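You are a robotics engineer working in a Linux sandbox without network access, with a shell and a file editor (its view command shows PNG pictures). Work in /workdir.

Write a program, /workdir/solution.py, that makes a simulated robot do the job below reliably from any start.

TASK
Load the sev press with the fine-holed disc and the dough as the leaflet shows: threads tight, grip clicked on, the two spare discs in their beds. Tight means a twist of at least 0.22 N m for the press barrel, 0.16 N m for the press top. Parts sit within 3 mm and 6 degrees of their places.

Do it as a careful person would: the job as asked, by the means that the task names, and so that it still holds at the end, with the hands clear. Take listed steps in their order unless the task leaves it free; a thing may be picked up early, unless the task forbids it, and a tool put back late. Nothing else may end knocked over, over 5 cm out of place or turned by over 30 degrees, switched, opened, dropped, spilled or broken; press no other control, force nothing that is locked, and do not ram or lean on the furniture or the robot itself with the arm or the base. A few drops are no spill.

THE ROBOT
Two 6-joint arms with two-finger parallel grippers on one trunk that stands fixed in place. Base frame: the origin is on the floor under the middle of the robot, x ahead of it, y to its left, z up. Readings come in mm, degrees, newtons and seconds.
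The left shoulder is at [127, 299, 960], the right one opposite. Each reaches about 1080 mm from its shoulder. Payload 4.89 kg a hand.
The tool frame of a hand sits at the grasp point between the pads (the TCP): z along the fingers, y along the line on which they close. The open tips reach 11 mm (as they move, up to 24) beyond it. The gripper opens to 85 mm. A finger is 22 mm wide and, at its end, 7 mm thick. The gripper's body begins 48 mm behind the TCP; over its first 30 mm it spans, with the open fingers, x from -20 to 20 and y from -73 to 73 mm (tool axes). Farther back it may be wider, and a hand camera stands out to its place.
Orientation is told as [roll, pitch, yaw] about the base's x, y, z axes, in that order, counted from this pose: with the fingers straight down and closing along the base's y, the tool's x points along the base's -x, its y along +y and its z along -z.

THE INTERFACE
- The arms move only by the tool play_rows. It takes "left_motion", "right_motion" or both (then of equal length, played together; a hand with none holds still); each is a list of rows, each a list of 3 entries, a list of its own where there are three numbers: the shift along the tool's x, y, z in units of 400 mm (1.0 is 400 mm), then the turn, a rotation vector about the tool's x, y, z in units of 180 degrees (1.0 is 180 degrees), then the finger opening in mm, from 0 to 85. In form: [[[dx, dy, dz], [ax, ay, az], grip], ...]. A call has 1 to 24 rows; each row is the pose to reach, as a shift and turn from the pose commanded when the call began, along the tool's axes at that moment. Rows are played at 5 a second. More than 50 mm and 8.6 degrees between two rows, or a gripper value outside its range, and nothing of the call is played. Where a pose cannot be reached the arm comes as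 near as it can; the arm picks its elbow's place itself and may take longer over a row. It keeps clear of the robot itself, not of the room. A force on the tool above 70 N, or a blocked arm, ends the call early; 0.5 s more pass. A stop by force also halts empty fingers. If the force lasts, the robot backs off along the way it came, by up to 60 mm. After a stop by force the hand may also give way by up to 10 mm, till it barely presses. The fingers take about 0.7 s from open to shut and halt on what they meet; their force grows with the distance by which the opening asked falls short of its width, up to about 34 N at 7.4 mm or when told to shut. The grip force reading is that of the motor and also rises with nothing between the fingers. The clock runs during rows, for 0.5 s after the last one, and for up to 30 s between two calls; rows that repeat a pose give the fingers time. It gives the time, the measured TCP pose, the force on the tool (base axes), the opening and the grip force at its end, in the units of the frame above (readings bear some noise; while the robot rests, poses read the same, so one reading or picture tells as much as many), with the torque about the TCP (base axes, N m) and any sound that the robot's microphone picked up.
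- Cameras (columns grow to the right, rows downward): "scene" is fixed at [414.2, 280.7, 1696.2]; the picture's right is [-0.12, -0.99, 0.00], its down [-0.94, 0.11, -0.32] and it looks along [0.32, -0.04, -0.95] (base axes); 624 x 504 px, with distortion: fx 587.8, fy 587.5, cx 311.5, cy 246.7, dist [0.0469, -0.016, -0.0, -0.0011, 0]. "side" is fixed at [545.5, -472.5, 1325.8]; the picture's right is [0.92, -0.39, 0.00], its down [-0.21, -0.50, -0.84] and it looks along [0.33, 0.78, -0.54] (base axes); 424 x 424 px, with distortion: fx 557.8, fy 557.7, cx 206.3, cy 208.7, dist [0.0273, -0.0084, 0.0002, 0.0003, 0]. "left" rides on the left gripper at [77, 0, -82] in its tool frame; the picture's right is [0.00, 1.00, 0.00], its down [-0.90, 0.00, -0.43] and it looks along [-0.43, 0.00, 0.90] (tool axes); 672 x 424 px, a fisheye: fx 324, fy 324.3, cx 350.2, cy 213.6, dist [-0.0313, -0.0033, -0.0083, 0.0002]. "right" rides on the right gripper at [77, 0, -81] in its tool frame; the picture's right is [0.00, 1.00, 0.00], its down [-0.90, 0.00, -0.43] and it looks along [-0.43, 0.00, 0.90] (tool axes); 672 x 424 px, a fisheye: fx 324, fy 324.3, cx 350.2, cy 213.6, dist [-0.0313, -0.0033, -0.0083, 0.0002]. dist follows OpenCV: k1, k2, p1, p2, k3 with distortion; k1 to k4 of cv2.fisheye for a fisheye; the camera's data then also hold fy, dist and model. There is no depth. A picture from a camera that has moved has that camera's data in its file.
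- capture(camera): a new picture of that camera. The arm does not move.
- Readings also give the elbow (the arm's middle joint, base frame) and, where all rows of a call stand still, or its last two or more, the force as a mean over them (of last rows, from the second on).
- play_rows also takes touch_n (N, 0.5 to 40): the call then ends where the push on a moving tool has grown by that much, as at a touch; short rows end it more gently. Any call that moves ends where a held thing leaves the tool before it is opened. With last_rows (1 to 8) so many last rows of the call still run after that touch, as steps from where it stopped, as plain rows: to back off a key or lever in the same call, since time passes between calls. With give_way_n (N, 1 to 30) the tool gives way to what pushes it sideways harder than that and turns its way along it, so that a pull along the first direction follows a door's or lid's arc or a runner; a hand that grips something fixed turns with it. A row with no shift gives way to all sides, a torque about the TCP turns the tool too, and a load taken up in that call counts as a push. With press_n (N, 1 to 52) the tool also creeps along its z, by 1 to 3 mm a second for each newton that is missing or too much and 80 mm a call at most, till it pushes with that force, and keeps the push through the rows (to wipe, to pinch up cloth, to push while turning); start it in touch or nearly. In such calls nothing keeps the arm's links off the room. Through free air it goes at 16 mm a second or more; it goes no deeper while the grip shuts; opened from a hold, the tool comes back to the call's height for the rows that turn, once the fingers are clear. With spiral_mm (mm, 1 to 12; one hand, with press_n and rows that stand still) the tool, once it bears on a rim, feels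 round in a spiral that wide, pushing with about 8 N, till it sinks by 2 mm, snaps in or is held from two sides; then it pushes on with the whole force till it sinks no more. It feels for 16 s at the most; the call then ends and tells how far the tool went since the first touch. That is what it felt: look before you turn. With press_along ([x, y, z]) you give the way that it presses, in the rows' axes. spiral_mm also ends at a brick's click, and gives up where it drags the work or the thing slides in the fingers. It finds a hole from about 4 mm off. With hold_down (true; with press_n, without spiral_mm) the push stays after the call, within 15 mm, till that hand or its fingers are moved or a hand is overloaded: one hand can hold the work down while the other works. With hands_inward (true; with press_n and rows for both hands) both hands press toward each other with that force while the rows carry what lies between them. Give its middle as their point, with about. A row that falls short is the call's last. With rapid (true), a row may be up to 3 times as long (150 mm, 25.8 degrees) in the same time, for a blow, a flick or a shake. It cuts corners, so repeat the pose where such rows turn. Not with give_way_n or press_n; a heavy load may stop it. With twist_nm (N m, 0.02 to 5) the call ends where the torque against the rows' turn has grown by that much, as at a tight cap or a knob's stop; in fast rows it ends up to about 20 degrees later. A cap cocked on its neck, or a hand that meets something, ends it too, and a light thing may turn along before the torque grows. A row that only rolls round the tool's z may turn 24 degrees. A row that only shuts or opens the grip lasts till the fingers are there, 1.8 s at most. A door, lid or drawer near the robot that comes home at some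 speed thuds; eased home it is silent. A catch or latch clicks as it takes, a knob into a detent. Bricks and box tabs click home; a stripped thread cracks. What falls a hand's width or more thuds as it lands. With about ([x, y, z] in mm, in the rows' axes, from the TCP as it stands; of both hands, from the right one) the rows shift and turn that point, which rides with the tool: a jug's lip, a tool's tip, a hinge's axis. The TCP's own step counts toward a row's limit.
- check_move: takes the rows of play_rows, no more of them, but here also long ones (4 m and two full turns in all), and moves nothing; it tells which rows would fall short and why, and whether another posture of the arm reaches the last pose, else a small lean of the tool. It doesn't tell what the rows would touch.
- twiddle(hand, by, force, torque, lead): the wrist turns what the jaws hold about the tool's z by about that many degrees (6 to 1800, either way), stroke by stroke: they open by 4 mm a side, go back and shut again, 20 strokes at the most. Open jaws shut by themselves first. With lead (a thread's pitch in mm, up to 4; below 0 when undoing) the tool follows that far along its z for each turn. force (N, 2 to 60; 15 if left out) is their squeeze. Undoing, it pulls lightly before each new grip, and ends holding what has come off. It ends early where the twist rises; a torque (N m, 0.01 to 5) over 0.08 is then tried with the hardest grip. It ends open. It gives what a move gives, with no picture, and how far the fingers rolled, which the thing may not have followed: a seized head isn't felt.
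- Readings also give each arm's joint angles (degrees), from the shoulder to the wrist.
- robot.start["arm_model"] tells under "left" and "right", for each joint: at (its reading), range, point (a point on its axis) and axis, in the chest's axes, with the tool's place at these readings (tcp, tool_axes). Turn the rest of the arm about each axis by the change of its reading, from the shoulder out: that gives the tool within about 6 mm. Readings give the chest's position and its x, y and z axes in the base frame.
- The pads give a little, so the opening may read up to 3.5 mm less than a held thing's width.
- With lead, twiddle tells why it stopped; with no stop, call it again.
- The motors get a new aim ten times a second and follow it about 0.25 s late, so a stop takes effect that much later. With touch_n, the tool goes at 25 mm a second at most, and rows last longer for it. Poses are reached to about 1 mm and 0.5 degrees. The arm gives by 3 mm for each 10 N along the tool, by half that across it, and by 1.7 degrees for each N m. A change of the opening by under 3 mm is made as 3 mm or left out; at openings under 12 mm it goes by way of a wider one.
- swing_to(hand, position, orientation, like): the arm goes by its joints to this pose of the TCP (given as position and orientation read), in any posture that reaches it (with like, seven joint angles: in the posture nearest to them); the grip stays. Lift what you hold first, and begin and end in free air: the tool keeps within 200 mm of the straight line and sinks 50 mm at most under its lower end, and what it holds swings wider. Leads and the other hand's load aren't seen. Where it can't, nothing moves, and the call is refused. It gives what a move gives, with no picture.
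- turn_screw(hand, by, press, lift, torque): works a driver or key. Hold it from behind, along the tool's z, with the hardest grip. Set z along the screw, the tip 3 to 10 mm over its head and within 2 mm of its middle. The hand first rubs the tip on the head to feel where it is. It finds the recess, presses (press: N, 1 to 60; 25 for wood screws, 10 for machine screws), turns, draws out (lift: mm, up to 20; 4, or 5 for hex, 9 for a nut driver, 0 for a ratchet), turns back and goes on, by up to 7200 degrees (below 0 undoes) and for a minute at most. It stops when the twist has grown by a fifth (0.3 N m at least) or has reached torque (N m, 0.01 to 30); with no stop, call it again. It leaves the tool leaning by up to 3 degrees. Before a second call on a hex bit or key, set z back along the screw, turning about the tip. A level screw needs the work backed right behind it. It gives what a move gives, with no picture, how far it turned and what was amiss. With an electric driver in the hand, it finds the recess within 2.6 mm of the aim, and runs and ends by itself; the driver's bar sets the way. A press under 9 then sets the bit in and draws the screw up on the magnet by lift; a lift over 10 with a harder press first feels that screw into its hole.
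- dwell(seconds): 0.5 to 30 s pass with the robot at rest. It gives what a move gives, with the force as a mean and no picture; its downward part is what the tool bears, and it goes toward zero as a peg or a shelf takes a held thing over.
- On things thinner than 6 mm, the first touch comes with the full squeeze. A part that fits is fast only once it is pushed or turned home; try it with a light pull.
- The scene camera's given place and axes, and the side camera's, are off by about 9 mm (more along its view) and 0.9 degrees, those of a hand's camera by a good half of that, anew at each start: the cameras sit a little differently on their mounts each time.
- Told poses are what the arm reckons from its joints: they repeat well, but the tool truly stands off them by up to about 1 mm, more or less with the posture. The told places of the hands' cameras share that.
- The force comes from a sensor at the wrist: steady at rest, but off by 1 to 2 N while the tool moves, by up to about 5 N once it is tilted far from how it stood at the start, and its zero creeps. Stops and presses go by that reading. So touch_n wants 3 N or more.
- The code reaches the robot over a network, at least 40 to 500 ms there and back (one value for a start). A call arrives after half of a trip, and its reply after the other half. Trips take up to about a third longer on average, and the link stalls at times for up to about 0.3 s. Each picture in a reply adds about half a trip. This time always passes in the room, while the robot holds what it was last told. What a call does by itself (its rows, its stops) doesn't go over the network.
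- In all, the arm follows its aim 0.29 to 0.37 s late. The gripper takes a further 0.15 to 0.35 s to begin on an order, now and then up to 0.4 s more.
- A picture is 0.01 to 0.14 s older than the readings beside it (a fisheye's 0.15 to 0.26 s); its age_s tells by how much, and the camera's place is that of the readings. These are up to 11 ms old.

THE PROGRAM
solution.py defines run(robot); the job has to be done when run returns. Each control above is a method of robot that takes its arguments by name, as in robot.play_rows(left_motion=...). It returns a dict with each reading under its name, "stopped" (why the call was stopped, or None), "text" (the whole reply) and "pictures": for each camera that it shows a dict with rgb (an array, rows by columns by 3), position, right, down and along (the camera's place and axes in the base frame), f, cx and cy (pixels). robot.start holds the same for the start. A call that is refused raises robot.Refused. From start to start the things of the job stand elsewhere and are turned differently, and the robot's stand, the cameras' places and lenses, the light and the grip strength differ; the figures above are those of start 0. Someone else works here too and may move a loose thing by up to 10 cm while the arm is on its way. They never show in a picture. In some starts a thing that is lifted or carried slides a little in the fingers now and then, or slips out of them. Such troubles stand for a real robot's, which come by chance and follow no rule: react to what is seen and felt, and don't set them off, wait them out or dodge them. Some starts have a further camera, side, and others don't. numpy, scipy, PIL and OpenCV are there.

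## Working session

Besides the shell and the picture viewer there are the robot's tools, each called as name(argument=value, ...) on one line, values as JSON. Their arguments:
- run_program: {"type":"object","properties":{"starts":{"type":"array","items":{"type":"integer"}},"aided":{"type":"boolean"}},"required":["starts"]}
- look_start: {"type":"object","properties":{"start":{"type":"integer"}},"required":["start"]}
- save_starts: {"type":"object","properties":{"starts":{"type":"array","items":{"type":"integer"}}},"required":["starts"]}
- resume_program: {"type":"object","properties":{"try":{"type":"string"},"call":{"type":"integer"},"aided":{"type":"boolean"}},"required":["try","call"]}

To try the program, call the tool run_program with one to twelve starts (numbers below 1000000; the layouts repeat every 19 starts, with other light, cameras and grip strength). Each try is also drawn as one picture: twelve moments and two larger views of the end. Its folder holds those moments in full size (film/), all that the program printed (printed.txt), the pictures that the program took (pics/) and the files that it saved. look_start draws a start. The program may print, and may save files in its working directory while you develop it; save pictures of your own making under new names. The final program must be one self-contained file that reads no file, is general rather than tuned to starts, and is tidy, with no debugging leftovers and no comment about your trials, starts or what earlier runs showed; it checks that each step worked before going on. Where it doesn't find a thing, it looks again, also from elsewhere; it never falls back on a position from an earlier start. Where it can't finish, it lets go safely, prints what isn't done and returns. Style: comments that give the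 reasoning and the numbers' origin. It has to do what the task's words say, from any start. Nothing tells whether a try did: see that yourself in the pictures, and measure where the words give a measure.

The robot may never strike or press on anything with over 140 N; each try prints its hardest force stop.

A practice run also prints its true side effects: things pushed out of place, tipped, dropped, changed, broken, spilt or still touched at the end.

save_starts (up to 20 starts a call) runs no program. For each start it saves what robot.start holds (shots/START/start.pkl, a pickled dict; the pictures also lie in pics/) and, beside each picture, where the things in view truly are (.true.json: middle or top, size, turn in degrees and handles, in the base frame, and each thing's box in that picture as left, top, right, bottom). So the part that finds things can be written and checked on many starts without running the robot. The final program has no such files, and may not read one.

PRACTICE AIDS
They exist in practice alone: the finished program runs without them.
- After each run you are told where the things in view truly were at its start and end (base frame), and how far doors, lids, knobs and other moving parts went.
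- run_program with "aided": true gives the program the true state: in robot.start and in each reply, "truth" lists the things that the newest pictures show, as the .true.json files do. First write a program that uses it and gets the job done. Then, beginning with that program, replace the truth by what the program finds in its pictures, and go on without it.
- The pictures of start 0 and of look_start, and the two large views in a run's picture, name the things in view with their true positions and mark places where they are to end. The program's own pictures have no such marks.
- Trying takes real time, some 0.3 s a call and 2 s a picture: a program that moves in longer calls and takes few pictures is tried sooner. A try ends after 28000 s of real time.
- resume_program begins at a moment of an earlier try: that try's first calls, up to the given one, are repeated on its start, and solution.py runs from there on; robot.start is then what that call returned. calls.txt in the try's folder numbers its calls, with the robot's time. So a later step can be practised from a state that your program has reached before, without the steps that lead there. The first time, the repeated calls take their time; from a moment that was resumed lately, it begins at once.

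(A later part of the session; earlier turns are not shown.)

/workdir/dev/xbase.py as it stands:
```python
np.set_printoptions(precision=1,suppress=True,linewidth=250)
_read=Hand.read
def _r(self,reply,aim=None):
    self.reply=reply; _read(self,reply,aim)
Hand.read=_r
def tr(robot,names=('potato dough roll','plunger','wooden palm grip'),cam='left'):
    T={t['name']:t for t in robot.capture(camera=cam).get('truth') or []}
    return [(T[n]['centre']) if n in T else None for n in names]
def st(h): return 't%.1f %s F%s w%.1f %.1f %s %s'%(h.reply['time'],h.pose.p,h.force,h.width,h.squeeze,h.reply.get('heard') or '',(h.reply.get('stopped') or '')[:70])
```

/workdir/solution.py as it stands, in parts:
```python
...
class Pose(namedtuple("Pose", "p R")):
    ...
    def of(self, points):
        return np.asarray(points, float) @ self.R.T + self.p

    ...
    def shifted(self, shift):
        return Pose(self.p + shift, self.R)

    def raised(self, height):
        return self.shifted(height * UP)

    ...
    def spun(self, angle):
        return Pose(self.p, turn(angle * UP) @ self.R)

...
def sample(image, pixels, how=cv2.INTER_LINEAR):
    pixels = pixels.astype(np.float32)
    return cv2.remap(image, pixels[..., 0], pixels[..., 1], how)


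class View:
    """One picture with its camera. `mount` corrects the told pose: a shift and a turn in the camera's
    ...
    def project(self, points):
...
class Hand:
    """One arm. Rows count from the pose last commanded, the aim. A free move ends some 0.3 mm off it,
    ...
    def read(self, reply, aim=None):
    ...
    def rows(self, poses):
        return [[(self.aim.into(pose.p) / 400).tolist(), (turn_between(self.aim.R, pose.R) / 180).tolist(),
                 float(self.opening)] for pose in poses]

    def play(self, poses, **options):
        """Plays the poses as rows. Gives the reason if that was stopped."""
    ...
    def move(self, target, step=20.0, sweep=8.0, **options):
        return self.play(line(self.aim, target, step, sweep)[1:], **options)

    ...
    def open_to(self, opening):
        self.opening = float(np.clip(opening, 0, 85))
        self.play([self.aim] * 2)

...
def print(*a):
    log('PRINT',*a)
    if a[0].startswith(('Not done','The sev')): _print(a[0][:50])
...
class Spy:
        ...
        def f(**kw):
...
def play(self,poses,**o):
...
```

```bash
cd /workdir; ls -t dev/x*.py dev/y*.py | head -5; cat $(ls -t dev/x*.py | head -1); cat dev/x.sh; sed -n '205,216p' runs/027_start27/calls.txt; for r in 036 037 038 040 042 044; do echo "== $r"; cat runs/${r}_*/printed.txt | cut -c1-150 | head -24 | tr '\n' ';' | cut -c1-1500; echo; done
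```

```text
dev/y2.py
dev/y1.py
dev/x4.py
dev/xbase.py
dev/x5.py
def run(robot):
    h=Hand(robot,'left'); home=h.pose; rng=np.random.default_rng(2); out=[]; bad=0
    def r(): return '%.1f/%.1f'%(h.width,h.squeeze)+('STOP'+h.stopped[14:17] if h.stopped else '')
    for i in range(30):
        h.opening=42; h.move(home.spun(rng.uniform(-90,90)).shifted(rng.uniform(-.7,.7,3)),sweep=8); z=h.aim; s='%4d '%z.yaw
        h.opening=33.8
        h.play([z.raised(1)]*2); s+=r()
        h.play([z.raised(k) for k in (3,6,6,6,6,6,6)]); s+='^'+r()
        print(s); bad+='STOP' in s
        h.move(z.raised(1.5),step=4); h.open_to(85)
        if bad>2: break
    robot.capture(camera='left')
cd /workdir; cat src/[a-h]_*.py dev/xbase.py dev/$1.py > solution.py; python3 -m py_compile solution.py
205 443.6 s capture
206 448.1 s play_rows
207 449.2 s play_rows
208 449.5 s capture
209 451.4 s play_rows
210 453.9 s play_rows
211 455.1 s play_rows
212 457.2 s play_rows
213 459.1 s play_rows
214 461.1 s play_rows
215 462.6 s play_rows
216 464.6 s play_rows
== 036
34.3/1.1STOP>34.3/0.4 | 34.3/0.0STOP>34.3/0.1 | 34.3/0.0STOP>34.8/0.9 | 33.5/2.0>33.5/1.4 | 34.1/0.3STOP>34.1/1.2 | 34.3/1.6>34.3/1.1 | 34.8/0.2STOP>3;

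== 037
(1.5)35.6/3.2>35.6/3.0>35.6/2.8>35.6/3.0^35.6/3.0;(1.5)35.6/3.2>35.6/3.1>35.6/2.7>35.6/2.2^35.6/2.3;(1.5)35.6/2.3>35.6/3.0>35.6/3.2>35.6/3.2^35.1/2.3;(1.5)35.1/2.3>35.1/2.2>35.1/2.2>35.1/1.8^35.1/2.0;(1.6)35.1/2.1>35.1/2.5>35.1/1.9>35.1/2.4^35.1/2.1;(1.5)35.1/2.8>35.1/2.5>35.1/2.2>35.1/1.8^35.1/1.8;(1.5)35.1/1.6>35.1/1.6>35.1/2.2>35.1/2.1^35.1/2.1;(1.4)30.4/0.2>35.9/0.1>35.9/0.1>35.9/0.0^35.9/0.1STOP;(1.5)34.8/2.3>34.8/1.3>34.8/1.2>34.8/0.9^34.3/0.8STOP;(1.5)29.6/12.4>34.8/0.8>34.8/0.9>34.8/0.4^34.8/0.7STOP;(1.5)34.1/1.6>34.1/2.2>34.1/1.3>34.1/1.7^34.1/1.2;(1.4)34.8/1.2>34.8/0.3>34.8/0.6>34.8/0.5^34.8/1.0STOP;(1.5)34.3/0.8>34.8/0.6>34.3/0.0>34.8/0.9^34.3/0.1;(1.5)35.1/1.9>35.1/1.8>35.1/1.9>35.1/1.6^34.8/1.3;(1.4)34.8/1.6>34.8/1.9>34.8/1.8>34.8/0.9^34.8/0.6;(1.5)35.1/0.4>35.1/1.2>35.1/0.4>35.1/0.2^34.8/0.0;

== 038
(8.1)35.9/1.0>35.9/0.5>35.9/0.7^35.9/1.1;(7.0)35.6/1.2>35.6/0.7>35.6/0.8^35.6/0.7STOP;(7.0)35.6/1.4>35.6/0.6>35.6/1.1^35.6/0.6;(7.1)35.1/1.7>35.1/1.3>35.1/2.2^35.1/1.4;(7.0)35.6/0.5>35.6/0.7>35.6/1.3^35.6/0.8;(7.6)36.4/1.5STOP 24>36.4/0.8>36.4/0.7^36.4/0.5;(7.9)38.0/1.2STOP 24>35.6/1.4>35.6/1.2^35.6/0.4;(7.4)35.9/1.4>35.9/1.6>35.9/0.9^35.9/0.8;(6.9)35.1/1.7>35.1/1.7>35.1/1.6^35.1/1.2;(7.1)35.1/1.9>35.1/1.3>35.1/1.2^35.1/1.0;(7.0)35.6/2.5>35.6/2.8>35.6/2.3^35.6/2.4;(7.3)36.4/1.4>36.4/1.1>36.4/0.6^36.4/1.1;(8.0)35.9/1.0>35.9/0.9>35.9/0.5^35.9/1.1;(6.9)35.6/1.0>35.6/0.7>35.6/0.5^35.6/1.2;(7.0)35.1/1.3>35.1/1.5>35.1/1.3^35.1/1.8;(7.0)35.1/1.2>35.1/1.3>35.1/1.4^35.1/1.3;(7.8)35.6/1.4>35.6/1.4>35.6/1.1^35.6/1.0;(6.9)35.9/1.5>35.9/1.4>35.9/0.9^35.6/0.7;

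== 040
(2.7)35.9/1.6>36.4/2.5^36.4/1.8;(2.7)35.9/2.4>35.9/2.1^35.9/2.1;(2.6)34.8/3.4>34.8/3.7^34.8/3.4;(2.7)36.4/2.5>36.4/2.4^36.4/2.1;(2.7)35.9/1.8>35.9/2.2^35.9/1.9;(2.7)36.4/2.0>36.4/2.5^36.4/2.0;(2.7)35.9/1.4>35.9/1.5^35.9/1.6;(2.0)35.9/0.0STOP 8 >35.9/1.0^35.9/0.2;(2.7)35.9/1.1>35.9/1.3^35.9/0.6;(2.7)35.9/1.3>35.9/2.3^35.9/2.1;(2.7)35.6/0.8>35.6/1.3^35.6/1.0;(2.6)35.9/1.6>35.9/1.9^35.9/1.5;(2.6)36.4/2.1>36.4/1.7^36.4/2.2;(2.7)36.4/2.8>36.4/2.3^36.4/1.8;(2.7)34.3/3.4>34.3/3.7^34.3/3.7;(2.7)35.6/0.3>35.6/0.8^35.1/0.0;(2.8)36.4/2.1>36.4/1.8^36.4/2.0;(2.1)35.6/0.5STOP 9 >35.6/0.2^35.1/0.0;(2.7)35.9/1.2>35.9/1.0^35.9/1.4;(2.7)35.9/1.6>35.9/1.5^35.9/1.0;

== 042
35.5 35.1 |35.1/0.1 F1.1 |35.6/1.5 F4.3 |35.9/2.0 F2.7 ^35.9/1.8 F-0.3 [887.0, 75.0, 779.0];35.0 35.6 |35.6/0.2 F0.7 |35.6/0.0 F-0.9 |35.9/2.3 F1.4 ^35.6/1.0 F-1.0 [889.0, 77.0, 776.0];34.5 34.8 |34.8/0.8 F1.5 |35.1/1.2 F5.2 |35.1/0.9 F0.2 ^35.1/0.1 F-0.9 [889.0, 80.0, 778.0];34.0 34.3 |34.3/0.5 F0.7 |35.1/1.8 F4.8 |34.8/3.4 F3.7 ^34.3/1.4 F-1.3 [890.0, 79.0, 779.0];35.5 35.1 |35.1/0.8 F3.1 |35.9/2.7 F2.8 |35.9/2.8 F2.9 ^35.6/1.0 F-1.6 [889.0, 78.0, 778.0];35.0 35.1 |35.1/0.2 F0.7 |35.6/1.5 F3.0 |35.1/1.6 F-0.2 ^35.1/1.6 F-0.8 [888.0, 80.0, 781.0];34.5 34.8 |34.8/0.0 F1.0 |34.3/2.5 F2.9 |34.8/3.2 F3.7 ^34.3/2.5 F-0.4 [887.0, 80.0, 775.0];34.0 34.3 |34.3/0.1 F0.4 |34.8/1.1 F4.2 |34.8/4.1 F4.1 ^34.3/1.2 F0.0STOP [885.0, 78.0, 771.0];35.5 35.1 |35.1/0.0 F0.5 |35.9/1.7 F3.6 |35.9/2.3 F2.5 ^35.6/1.4 F0.0 [887.0, 81.0, 779.0];35.0 34.8 |34.8/0.2 F1.5 |35.6/2.2 F3.4 |35.6/2.3 F3.6 ^35.1/1.4 F-0.2 [886.0, 81.0, 777.0];34.5 34.3 |34.3/0.4 F1.3 |34.8/1.4 F5.1 |35.1/2.4 F2.3 ^34.8/1.3 F-0.6 [885.0, 83.0, 779.0];34.0 34.3 |34.3/0.2 F1.3 |35.1/1.7 F4.5 |43.7/0.1 F0.3STOP 5  ^34.3/1.8 F-1.1 [885.0, 84.0, 772.0];35.5 35.9 |35.9/0.0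 F-0.2 |36.4/1.1 F0.8 |30.7/12.9 F2.1 ^35.9/1.2 F-0.9STOP [886.0, 83.0, 771.0];35.0 34.8 |34.8/0.0 F0.6 |35.1/1.0 F1.4 |35.1/1.1 F1.1 ^35.1/1.1 F-0.1 [886.0, 82.0, 770.0];34.5 35.1 |35.1/0.4 F0.5 |40.0/0.0 F0.2 |35.6/1.1 F1.1 ^35.6/0.9 F-0.4 [884.0, 83.0, 771.0];34.0 33.5 |33.5/0.0 F-1.3 |34.1/1.2 F1.3 |34.1/0.5 F1.0 ^34.1/0.3 F-0.5 [885.0, 81.0, 770.0];35.5 35.6 

== 044
 -42 36.6 (2.5)30.8/12.4STOP 2 >36.4/0.6>36.4/0.3^36.4/0.1 770.0;  18 36.6 (1.7)36.8/0.9>36.8/1.2>36.8/1.3^36.8/1.2 778.0; -40 36.6 (1.7)36.8/0.2>36.8/0.5>36.8/0.1^36.8/0.3 770.0; -12 36.6 (1.7)37.2/0.4>37.2/0.4>37.2/0.1^37.2/0.1 770.0;  84 36.6 (1.8)36.8/1.6>36.8/1.5>36.8/1.5^36.8/1.0 778.0; -27 36.6 (1.6)36.4/0.6>36.4/0.8>36.4/0.9^36.8/0.5 771.0; -32 36.6 (1.7)36.4/0.4>36.4/0.1>36.4/0.5^36.4/0.4 770.0; -70 36.6 (1.7)36.8/0.9>36.8/0.7>36.8/0.8^36.4/0.5 770.0;  32 36.6 (1.7)36.8/1.0>36.8/0.8>36.8/0.9^36.8/0.9 770.0;   3 36.6 (1.7)36.4/0.7>36.8/0.6>36.8/0.3^36.4/0.1 770.0;  70 36.6 (2.1)37.2/0.2STOP 2 >37.2/0.1>37.6/0.1^37.2/0.8 770.0;  34 36.6 (1.7)37.2/0.5>37.2/0.7>37.2/0.9^37.2/0.2 770.0; -71 36.6 (1.7)36.8/0.0>36.8/0.1>36.8/0.1^37.2/0.9 771.0;  71 36.6 (1.8)36.4/1.1>36.4/0.3>36.4/0.9^36.4/0.0 770.0;  16 36.6 (2.1)36.4/0.1STOP 2 >36.8/0.8>36.8/0.1^36.8/0.3 770.0; -59 36.6 (1.5)37.2/0.4>37.2/0.4>37.2/0.1^37.2/0.5 770.0; -86 36.0 (2.2)39.2/0.1STOP 2 >36.8/0.8>36.8/0.8^36.4/0.5 774.0;  -2 36.0 (1.7)36.4/0.6>36.4/0.6>36.4/0.5^36.4/0.1 770.0;  45 36.0 (1.6)36.4/0.8>36.4/0.8>36.4/1.0^36.4/0.8 770.0;  83 36.0 (2.6)36.0/0.0STOP 2 >36.0/1.0>36.0/1.0^36.0/0.1 770.0; -82 36.0 (1.7)36.0/0.9>36.0/1.0>36.0/1.0^36.0/0.8STOP 773.0; -87 36.0 (1.6)36.4/0.5>36.4/0.4>36.4/0.2^36.4/0.3 770.0; -70 36.0 (1.5)36.4/1.0>36.4/0.2>36.4/0.3^36.4/0.6 770.0; -32 36.0 (1.7)36.4/0.3>36.4/0.1>36.4/0.7^36.4/0.8 770.0;
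```

```bash
cd /workdir; cat dev/xbase.py | head -20; cat > dev/x6.py <<'E'
def run(robot):
    h=Hand(robot,'left'); home=h.pose; rng=np.random.default_rng(); bad=0
    F=open('out.txt','w')
    q=robot.check_move(left_motion=h.rows([h.aim])); print(list(q.keys()),q['text'][:200],file=F)
    c=robot.capture(camera='left'); print(list(c.keys()),file=F)
    def poll():
        return robot.check_move(left_motion=h.rows([h.aim])) if 'left_grip_width' in q else robot.capture(camera='left')
    for i in range(16):
        h.opening=58; h.move(home.spun(rng.uniform(-90,90)),sweep=8); z=h.aim; s='%4d '%z.yaw
        h.open_to(42.5)
        h.opening=37.5
        r=robot.play_rows(left_motion=h.rows([z.raised(0.5)])); h.read(r,z); t0=r['time']
        s+='%.1f/%.1f%s '%(h.width,h.squeeze,'STOP' if h.stopped else '')
        for k in range(12):
            r=poll(); s+='%.2f:%.1f/%.1f '%(r['time']-t0,r['left_grip_width'],r['left_grip_force'])
            if r['time']-t0>1.2: break
        print(s,file=F,flush=True)
        h.open_to(58)
E
cat src/[a-h]_*.py dev/x6.py > solution.py; for r in 052_start19 052_start22 052_start30 052_start31 053_start20 053_start25 053_start26; do echo $r $(grep -B1 capture runs/$r/calls.txt | awk '/play_rows/{t=$2}/capture/{s+=$2-t;n++}END{print s/n}'); done
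```

```text
np.set_printoptions(precision=1,suppress=True,linewidth=250)
_read=Hand.read
def _r(self,reply,aim=None):
    self.reply=reply; _read(self,reply,aim)
Hand.read=_r
def tr(robot,names=('potato dough roll','plunger','wooden palm grip'),cam='left'):
    T={t['name']:t for t in robot.capture(camera=cam).get('truth') or []}
    return [(T[n]['centre']) if n in T else None for n in names]
def st(h): return 't%.1f %s F%s w%.1f %.1f %s %s'%(h.reply['time'],h.pose.p,h.force,h.width,h.squeeze,h.reply.get('heard') or '',(h.reply.get('stopped') or '')[:70])
052_start19 0.475385
052_start22 0.0710145
052_start30 0.0876923
052_start31 0.22931
053_start20 0.0827225
053_start25 0.092623
053_start26 0.134177
```

resume_program(try="052_start22", call=302)

```text
start 22: the program crashed; ended at 599 s after 6 calls; force stops 0; side effects: sev dough is still touched; picture: runs/054_start22/film.png
truly, at the start (base frame, mm): sev press stand middle [834.0, 268.0, 754.0], turned 123.0 degrees; six-sided ring middle [661.0, 347.0, 749.0], turned -37.0 degrees; fine-holed disc middle [692.0, 185.0, 761.0], turned -90.0 degrees; potato dough roll middle [622.0, 165.0, 770.0], turned 66.0 degrees; plunger middle [909.0, 440.0, 795.0], turned 72.0 degrees; star disc middle [692.0, 107.0, 761.0], turned -90.0 degrees; slotted disc middle [692.0, 263.0, 761.0], turned -90.0 degrees; press barrel middle [716.0, 479.0, 765.0], turned -107.0 degrees; press top middle [836.0, 464.0, 753.0], turned -92.0 degrees; wooden palm grip middle [739.0, -2.0, 759.0], turned 75.0 degrees; disc board middle [692.0, 185.0, 750.0], turned -90.0 degrees; steel saucer middle [857.0, 50.0, 745.0], turned 180.0 degrees; folded blue t-shirt middle [825.0, -178.0, 771.0], turned -89.0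 degrees; folded blue t-shirt middle [823.0, -175.0, 750.0], turned -91.0 degrees
truly, at the end (base frame, mm): sev press stand middle [853.0, 218.0, 754.0], turned 123.0 degrees; six-sided ring middle [886.0, 167.0, 770.0], turned -1.0 degrees; fine-holed disc middle [887.0, 167.0, 766.0], turned -102.0 degrees; potato dough roll middle [622.0, 165.0, 770.0], turned 66.0 degrees; plunger middle [909.0, 440.0, 795.0], turned 72.0 degrees; star disc middle [850.0, 226.0, 765.0], turned -118.0 degrees; slotted disc middle [816.0, 276.0, 765.0], turned -58.0 degrees; press barrel middle [886.0, 167.0, 820.0], turned 173.0 degrees; press top middle [836.0, 465.0, 753.0], turned -92.0 degrees; wooden palm grip middle [739.0, -2.0, 759.0], turned 75.0 degrees; disc board middle [692.0, 185.0, 750.0], turned -90.0 degrees; steel saucer middle [857.0, 50.0, 745.0], turned 180.0 degrees; folded blue t-shirt middle [823.0, -175.0, 750.0], turned -91.0 degrees; folded blue t-shirt middle [825.0, -178.0, 771.0], turned -89.0 degrees; sev press leaflet middle [1063.0, 226.0, 873.0], turned -90.0 degrees
Traceback (most recent call last):
  File "solution.py", line 1634, in run
    r=poll(); s+='%.2f:%.1f/%.1f '%(r['time']-t0,r['left_grip_width'],r['left_grip_force'])
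                                    ~^^^^^^^^
KeyError: 'time'
```

```bash
cd /workdir; cat runs/054_*/out.txt | cut -c1-420
```

```text
['stopped', 'text', 'every row is in reach', 'pictures'] every row is in reach
['stopped', 'text', 'taken', 'pictures']
```

```bash
cd /workdir; cat > dev/x6.py <<'E'
def run(robot):
    h=Hand(robot,'left'); home=h.pose; rng=np.random.default_rng(); K=[]
    F=open('out.txt','w')
    for i in range(18):
        h.opening=58; h.move(home.spun(rng.uniform(-90,90)),sweep=8); z=h.aim; s='%4d '%z.yaw
        h.open_to(42.5)
        h.opening=37.5
        h.play([z.raised(0.5)])
        s+='%.1f/%.1f%s '%(h.width,h.squeeze,'STOP' if h.stopped else ''); rows=[]
        for k in range(12):
            v=View(robot.capture(camera='left')['pictures']['left'],np.zeros(9))
            y=np.arange(-35,35,.25); rows.append(sample(v.rgb,v.project(h.pose.of(np.c_[y*0+11,y,y*0-3]))[None])[0])
        h.play([z.raised(1)]); s+='%.1f/%.1f%s '%(h.width,h.squeeze,'STOP' if h.stopped else '')
        h.play([z.raised(.5)]); s+='%.1f/%.1f%s '%(h.width,h.squeeze,'STOP' if h.stopped else '')
        print(s,file=F,flush=True); K.append(np.vstack([np.repeat(rows,8,0),np.full((4,280,3),(255,0,0))]))
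        h.open_to(58)
    cv2.imwrite('kymo.png',np.hstack([np.vstack(K[i:i+6]) for i in (0,6,12)])[...,::-1].astype(np.uint8))
E
cat src/[a-h]_*.py dev/x6.py > solution.py
```

```text
(no output)
```

resume_program(try="052_start22", call=302)

```text
start 22: the program ran to its end; ended at 782 s after 324 calls; force stops 0; side effects: none; picture: runs/055_start22/film.png
truly, at the start (base frame, mm): sev press stand middle [834.0, 268.0, 754.0], turned 123.0 degrees; six-sided ring middle [661.0, 347.0, 749.0], turned -37.0 degrees; fine-holed disc middle [692.0, 185.0, 761.0], turned -90.0 degrees; potato dough roll middle [622.0, 165.0, 770.0], turned 66.0 degrees; plunger middle [909.0, 440.0, 795.0], turned 72.0 degrees; star disc middle [692.0, 107.0, 761.0], turned -90.0 degrees; slotted disc middle [692.0, 263.0, 761.0], turned -90.0 degrees; press barrel middle [716.0, 479.0, 765.0], turned -107.0 degrees; press top middle [836.0, 464.0, 753.0], turned -92.0 degrees; wooden palm grip middle [739.0, -2.0, 759.0], turned 75.0 degrees; disc board middle [692.0, 185.0, 750.0], turned -90.0 degrees; steel saucer middle [857.0, 50.0, 745.0], turned 180.0 degrees; folded blue t-shirt middle [825.0, -178.0, 771.0], turned -89.0 degrees; folded blue t-shirt middle [823.0, -175.0, 750.0], turned -91.0 degrees
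truly, at the end (base frame, mm): sev press stand middle [853.0, 218.0, 754.0], turned 123.0 degrees; six-sided ring middle [886.0, 167.0, 770.0], turned -1.0 degrees; potato dough roll middle [621.0, 165.0, 770.0], turned 66.0 degrees; plunger middle [909.0, 440.0, 795.0], turned 72.0 degrees; star disc middle [850.0, 226.0, 765.0], turned -118.0 degrees; slotted disc middle [816.0, 276.0, 765.0], turned -58.0 degrees; press barrel middle [886.0, 167.0, 820.0], turned 173.0 degrees; press top middle [836.0, 465.0, 753.0], turned -92.0 degrees; wooden palm grip middle [739.0, -2.0, 759.0], turned 75.0 degrees; disc board middle [692.0, 185.0, 750.0], turned -90.0 degrees; steel saucer middle [857.0, 50.0, 745.0], turned 180.0 degrees; folded blue t-shirt middle [823.0, -175.0, 750.0], turned -91.0 degrees; folded blue t-shirt middle [825.0, -178.0, 771.0], turned -89.0 degrees; sev press leaflet middle [1063.0, 226.0, 873.0], turned -90.0 degrees
```

```bash
cd /workdir; cat runs/055_*/out.txt | cut -c1-420
```

```text
  66 37.4/1.4 37.4/0.7 37.4/1.2 
  66 38.2/0.9 38.2/0.7 38.2/1.1 
  81 38.2/0.0STOP 38.2/0.6 38.2/0.7 
  41 36.7/1.4 36.7/0.7 36.7/1.2 
 -43 38.2/0.5 38.2/1.1 38.2/0.4 
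 -46 36.4/1.3 36.4/0.8 36.4/1.0 
 -66 37.4/0.9 37.4/0.8 37.4/1.0 
  -6 37.4/0.8 37.4/1.2 37.4/1.1 
 -21 47.2/0.0STOP 38.2/1.7 38.2/1.1 
  32 38.5/0.6 38.2/0.7 38.5/0.7 
 -30 37.4/1.5 37.4/1.4 37.4/1.2 
  60 37.4/0.9 37.4/0.3 37.4/0.6 
  58 38.2/0.9 37.4/0.6 38.2/0.6 
 -72 37.4/0.2STOP 38.2/0.1 38.2/0.4 
  -8 36.4/1.3 36.4/1.3 36.4/1.7 
 -37 38.2/0.7 38.2/0.3STOP 38.2/0.6 
 -70 36.0/1.2 36.0/0.9 36.0/0.9 
  82 37.4/0.0STOP 37.4/0.4 37.4/1.0 
```

View /workdir/runs/055_start22/kymo.png

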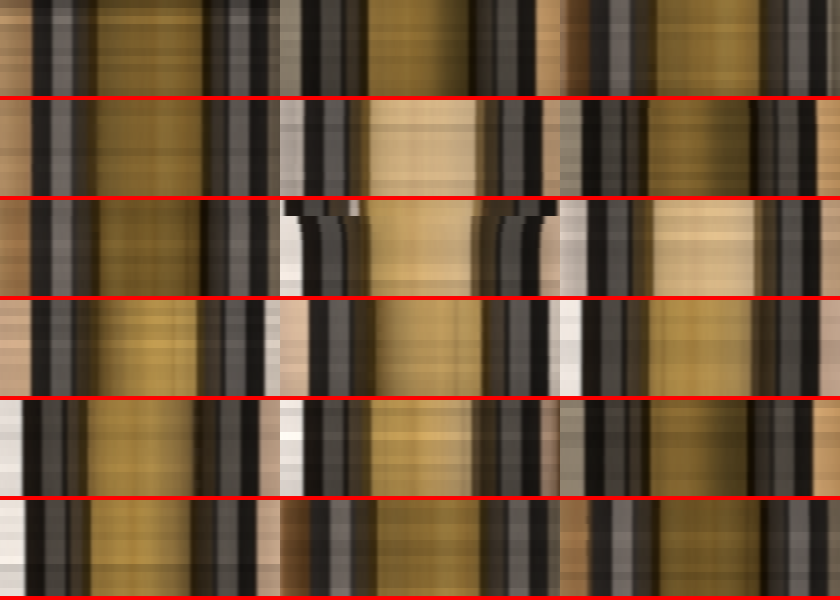

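```bash
cd /workdir; cat > dev/x6.py <<'E'
def run(robot):
    h=Hand(robot,'left'); home=h.pose; rng=np.random.default_rng()
    F=open('out.txt','w')
    def go(poses,ws):
        rows=h.rows(poses)
        for r,w in zip(rows,ws): r[2]=w
        h.opening=ws[-1]; r=robot.play_rows(left_motion=rows); h.read(r,poses[-1]); dt=r['time']-go.t; go.t=r['time']
        return '(%.1f)%.1f/%.1f%s '%(dt,h.width,h.squeeze,'STOP' if h.stopped else '')
    go.t=0
    for i in range(50):
        h.opening=58; h.move(home.spun(rng.uniform(-40,40)),sweep=8); z=h.aim
        go([z,z],[43,43])
        if i<22: w=37.5; s='A '+go([z.raised(2.5)],[w])
        else: w=38.6; s='B '+go([z.raised(2.5),z.raised(.2)],[37.2,w])
        s+=go([z.shifted((2,0,1))],[w])+go([z.raised(1)]*4,[w]*4)
        print(s,file=F,flush=True)
        h.open_to(58)
E
cat src/[a-h]_*.py dev/x6.py > solution.py
```

```text
(no output)
```

resume_program(try="052_start22", call=302)

```text
start 22: the program ran to its end; ended at 1043 s after 300 calls; force stops 0; side effects: none; picture: runs/056_start22/film.png
truly, at the start (base frame, mm): sev press stand middle [834.0, 268.0, 754.0], turned 123.0 degrees; six-sided ring middle [661.0, 347.0, 749.0], turned -37.0 degrees; fine-holed disc middle [692.0, 185.0, 761.0], turned -90.0 degrees; potato dough roll middle [622.0, 165.0, 770.0], turned 66.0 degrees; plunger middle [909.0, 440.0, 795.0], turned 72.0 degrees; star disc middle [692.0, 107.0, 761.0], turned -90.0 degrees; slotted disc middle [692.0, 263.0, 761.0], turned -90.0 degrees; press barrel middle [716.0, 479.0, 765.0], turned -107.0 degrees; press top middle [836.0, 464.0, 753.0], turned -92.0 degrees; wooden palm grip middle [739.0, -2.0, 759.0], turned 75.0 degrees; disc board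 middle [692.0, 185.0, 750.0], turned -90.0 degrees; steel saucer middle [857.0, 50.0, 745.0], turned 180.0 degrees; folded blue t-shirt middle [825.0, -178.0, 771.0], turned -89.0 degrees; folded blue t-shirt middle [823.0, -175.0, 750.0], turned -91.0 degrees
truly, at the end (base frame, mm): sev press stand middle [853.0, 218.0, 754.0], turned 123.0 degrees; six-sided ring middle [886.0, 167.0, 770.0], turned -1.0 degrees; potato dough roll middle [623.0, 165.0, 770.0], turned 51.0 degrees; plunger middle [909.0, 440.0, 795.0], turned 72.0 degrees; star disc middle [850.0, 226.0, 765.0], turned -118.0 degrees; slotted disc middle [816.0, 276.0, 765.0], turned -58.0 degrees; press barrel middle [886.0, 167.0, 820.0], turned 173.0 degrees; press top middle [836.0, 465.0, 753.0], turned -92.0 degrees; wooden palm grip middle [739.0, -2.0, 759.0], turned 75.0 degrees; disc board middle [692.0, 185.0, 750.0], turned -90.0 degrees; steel saucer middle [857.0, 50.0, 745.0], turned 180.0 degrees; folded blue t-shirt middle [823.0, -175.0, 750.0], turned -91.0 degrees; folded blue t-shirt middle [825.0, -178.0, 771.0], turned -89.0 degrees; sev press leaflet middle [1063.0, 226.0, 873.0], turned -90.0 degrees
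```

```bash
cd /workdir; cat runs/056_*/out.txt | cut -c1-420
```

```text
A (1.6)38.2/1.2 (1.0)38.2/1.8 (1.5)38.2/1.7 
A (1.9)38.2/0.7STOP (0.9)38.2/1.7 (1.5)38.2/0.7 
A (1.6)36.7/1.0 (1.0)36.7/1.5 (1.5)36.7/1.1 
A (1.6)38.2/1.4 (1.0)38.2/0.9 (1.5)38.2/0.4 
A (1.7)36.7/1.4 (0.9)36.7/2.0 (1.6)36.7/2.4 
A (1.6)40.0/0.5 (0.6)38.2/1.2STOP (1.6)38.2/0.8 
A (1.6)36.7/1.5 (0.9)36.7/2.0 (1.6)36.7/1.7 
A (1.6)37.4/0.5 (1.0)37.4/0.3 (1.5)37.4/0.4 
A (1.7)38.2/0.1 (0.8)38.2/0.4STOP (1.6)38.2/0.2 
A (1.9)38.2/0.1STOP (1.0)38.2/1.6 (1.5)38.2/0.5 
A (1.6)38.2/0.5 (1.0)38.2/0.0 (1.5)38.2/0.4 
A (1.6)38.2/0.0 (1.0)38.2/0.3 (1.5)38.2/0.1 
A (1.6)37.4/0.7 (0.9)37.4/1.4STOP (1.6)37.4/0.7 
A (1.6)37.4/0.7 (1.0)37.4/0.1 (1.6)37.4/0.2 
A (1.7)37.4/0.6 (0.9)37.4/1.0 (1.6)37.4/0.6 
A (1.7)37.4/0.0 (0.9)37.4/0.2 (1.6)37.4/0.2 
A (1.7)36.4/1.4 (1.2)36.4/2.1STOP (1.5)36.4/1.5 
A (1.6)37.4/0.9 (1.0)37.4/1.2STOP (1.5)37.4/1.1 
A (1.7)37.4/0.2 (0.9)37.4/0.3 (1.6)37.4/0.1 
A (1.6)37.4/0.1 (1.0)37.4/0.1 (1.5)37.4/0.3 
A (1.7)37.4/0.1 (0.9)37.4/0.6 (1.6)37.4/0.2 
A (1.7)38.2/0.4 (0.9)38.2/0.6 (1.7)38.2/0.5 
B (1.8)38.9/0.8 (1.0)38.9/0.4 (1.5)38.9/0.8 
B (1.8)38.9/0.1 (1.0)39.2/0.3 (1.5)39.2/0.3 
B (1.8)39.2/0.4 (1.2)39.2/0.3 (1.5)39.2/0.3 
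B (1.8)39.2/0.5 (1.0)39.2/0.3 (1.7)39.2/0.2 
B (1.8)38.5/0.0 (1.0)38.5/0.2 (1.5)38.5/0.1 
B (1.8)38.5/0.1 (1.0)38.5/0.1 (1.5)38.5/0.0 
B (1.9)38.5/1.0 (0.9)38.5/0.4 (1.6)38.5/0.1 
B (1.8)38.9/0.2 (0.9)38.9/0.4 (1.6)38.9/0.8 
B (1.8)38.9/0.3 (0.9)38.9/0.1 (1.6)38.9/0.2 
B (1.8)38.9/0.1 (1.0)38.9/0.2 (1.5)38.9/0.1 
B (1.8)38.9/0.7 (1.0)38.9/0.3 (1.5)38.9/0.6 
B (1.8)38.9/0.1 (1.0)38.9/0.1 (1.5)38.9/0.1 
B (1.9)39.2/0.2 (0.9)39.2/0.6 (1.6)39.2/0.1 
B (1.9)39.2/0.0 (0.9)39.2/0.0 (1.6)39.2/0.1 
B (1.9)39.2/0.1 (0.9)39.2/0.2 (1.6)39.2/0.0 
B (1.8)39.2/0.7 (1.0)39.2/0.1 (1.5)39.2/0.6 
B (1.8)38.2/0.0 (1.0)38.5/0.0 (1.5)38.5/0.1 
B (1.8)38.5/0.5 (1.0)38.5/0.1 (1.6)38.5/0.4 
B (1.8)38.5/0.1 (1.0)38.5/0.1 (1.6)38.5/0.3 
B (1.9)38.9/1.2 (0.9)38.5/1.1 (1.6)38.9/0.4 
B (1.9)38.9/0.5 (0.9)38.9/0.6 (1.6)38.9/0.3 
B (1.8)39.2/0.8 (1.0)38.9/0.5 (1.5)38.9/0.3 
B (1.8)38.9/0.5 (1.0)38.9/0.7 (1.6)38.9/0.7 
B (1.8)38.9/0.2 (1.0)38.9/0.2 (1.5)38.9/0.0 
B (1.9)39.2/0.6 (0.9)39.2/0.9 (1.6)39.2/0.5 
B (1.8)39.2/1.3 (1.1)39.2/1.3 (1.6)39.2/0.6 
B (1.8)38.5/0.0 (1.0)38.5/0.1 (1.6)38.5/0.0 
B (1.9)38.5/0.2 (1.1)38.5/0.3 (1.5)38.5/0.3 
```

```bash
cd /workdir; cat > dev/x6.py <<'E'
def run(robot):
    h=Hand(robot,'left'); home=h.pose; rng=np.random.default_rng()
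    F=open('out.txt','w')
    def go(poses,w):
        h.opening=w; r=robot.play_rows(left_motion=h.rows(poses)); h.read(r,poses[-1]); dt=r['time']-go.t; go.t=r['time']
        return '(%.1f)%.1f/%.1f%s '%(dt,h.width,h.squeeze,'STOP' if h.stopped else '')
    go.t=0
    for i in range(21):
        dz=(0,-10,-19)[i%3]; w=(38.6,38,37.5)[i//3%3]
        h.opening=58; h.move(home.spun(rng.uniform(-80,80)).raised(dz),sweep=8); z=h.aim
        go([z,z],43)
        s='%3d %.1f '%(dz,w)+go([z],w); f=[]
        for k in range(3): go([z],w); f.append(h.squeeze)
        s+='f=%.1f ^'%np.mean(f)+go([z.raised(k) for k in (1,2,4,6,6,6,6,6)],w)
        T={t['name']:t for t in robot.capture(camera='left').get('truth') or []}
        s+=str(T['potato dough roll']['centre'])
        go([z.raised(3),z.raised(1)],w)
        print(s,file=F,flush=True)
        h.open_to(58)
E
cat src/[a-h]_*.py dev/x6.py > solution.py
```

```text
(no output)
```

resume_program(try="052_start22", call=302, aided=true)

```text
start 22: the program ran to its end; ended at 864 s after 210 calls; force stops 0; side effects: none; picture: runs/057_start22/film.png
truly, at the start (base frame, mm): sev press stand middle [834.0, 268.0, 754.0], turned 123.0 degrees; six-sided ring middle [661.0, 347.0, 749.0], turned -37.0 degrees; fine-holed disc middle [692.0, 185.0, 761.0], turned -90.0 degrees; potato dough roll middle [622.0, 165.0, 770.0], turned 66.0 degrees; plunger middle [909.0, 440.0, 795.0], turned 72.0 degrees; star disc middle [692.0, 107.0, 761.0], turned -90.0 degrees; slotted disc middle [692.0, 263.0, 761.0], turned -90.0 degrees; press barrel middle [716.0, 479.0, 765.0], turned -107.0 degrees; press top middle [836.0, 464.0, 753.0], turned -92.0 degrees; wooden palm grip middle [739.0,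 -2.0, 759.0], turned 75.0 degrees; disc board middle [692.0, 185.0, 750.0], turned -90.0 degrees; steel saucer middle [857.0, 50.0, 745.0], turned 180.0 degrees; folded blue t-shirt middle [825.0, -178.0, 771.0], turned -89.0 degrees; folded blue t-shirt middle [823.0, -175.0, 750.0], turned -91.0 degrees
truly, at the end (base frame, mm): sev press stand middle [853.0, 218.0, 754.0], turned 123.0 degrees; six-sided ring middle [886.0, 167.0, 770.0], turned -1.0 degrees; potato dough roll middle [621.0, 165.0, 770.0], turned 37.0 degrees; plunger middle [909.0, 440.0, 795.0], turned 72.0 degrees; star disc middle [850.0, 226.0, 765.0], turned -118.0 degrees; slotted disc middle [816.0, 276.0, 765.0], turned -58.0 degrees; press barrel middle [886.0, 167.0, 820.0], turned 173.0 degrees; press top middle [836.0, 465.0, 753.0], turned -92.0 degrees; wooden palm grip middle [739.0, -2.0, 759.0], turned 75.0 degrees; disc board middle [692.0, 185.0, 750.0], turned -90.0 degrees; steel saucer middle [857.0, 50.0, 745.0], turned 180.0 degrees; folded blue t-shirt middle [823.0, -175.0, 750.0], turned -91.0 degrees; folded blue t-shirt middle [825.0, -178.0, 771.0], turned -89.0 degrees; sev press leaflet middle [1063.0, 226.0, 873.0], turned -90.0 degrees
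```

```bash
cd /workdir; sort -s -k1,1n -k2,2n runs/057_*/out.txt | cut -c1-420
```

```text
-19 37.5 (1.9)38.2/0.0STOP f=0.7 ^(2.4)38.2/0.2 [621.0, 165.0, 770.0]
-19 37.5 (2.0)37.4/0.3STOP f=0.3 ^(2.4)37.1/1.1 [621.0, 166.0, 770.0]
-19 38.0 (1.8)38.2/0.9 f=0.9 ^(2.4)38.2/0.3 [622.0, 165.0, 776.0]
-19 38.0 (1.2)38.5/0.1 f=0.1 ^(2.3)38.5/0.0 [621.0, 165.0, 770.0]
-19 38.6 (1.1)39.2/0.6 f=0.8 ^(2.4)38.9/0.1 [622.0, 165.0, 770.0]
-19 38.6 (1.2)39.2/0.9 f=0.3 ^(2.3)39.2/0.4 [622.0, 165.0, 770.0]
-19 38.6 (1.7)38.9/0.6 f=0.8 ^(2.1)38.5/0.4STOP [621.0, 165.0, 770.0]
-10 37.5 (1.3)38.2/0.9 f=1.0 ^(2.3)38.2/0.9 [622.0, 164.0, 776.0]
-10 37.5 (1.4)37.4/1.2 f=0.8 ^(1.3)37.4/1.2STOP [621.0, 165.0, 770.0]
-10 38.0 (1.9)38.5/0.0STOP f=0.5 ^(2.4)38.9/0.5 [621.0, 165.0, 770.0]
-10 38.0 (1.6)37.1/1.5 f=1.2 ^(2.3)37.1/1.2 [621.0, 165.0, 776.0]
-10 38.6 (1.7)38.9/0.6 f=0.7 ^(2.0)38.9/0.4STOP [622.0, 165.0, 770.0]
-10 38.6 (1.4)38.9/0.5 f=0.7 ^(2.4)38.9/1.1 [622.0, 165.0, 773.0]
-10 38.6 (1.4)38.5/0.4 f=0.6 ^(2.3)38.5/0.0 [621.0, 165.0, 770.0]
  0 37.5 (1.6)36.7/1.9 f=1.8 ^(2.4)36.7/1.5 [621.0, 165.0, 776.0]
  0 37.5 (1.4)37.4/0.5 f=0.9 ^(2.4)37.4/0.8 [621.0, 165.0, 770.0]
  0 38.0 (1.4)38.5/1.0 f=0.9 ^(1.2)38.5/0.9STOP [622.0, 165.0, 770.0]
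  0 38.0 (1.2)38.5/1.0 f=0.8 ^(2.4)38.5/0.6STOP [622.0, 165.0, 770.0]
  0 38.6 (1.4)38.9/0.9 f=0.9 ^(2.4)38.5/1.4 [622.0, 165.0, 774.0]
  0 38.6 (1.4)38.5/0.7 f=0.6 ^(2.4)38.5/1.0 [622.0, 165.0, 770.0]
  0 38.6 (1.1)38.5/0.0 f=0.0 ^(2.3)38.5/0.1 [621.0, 166.0, 770.0]
```

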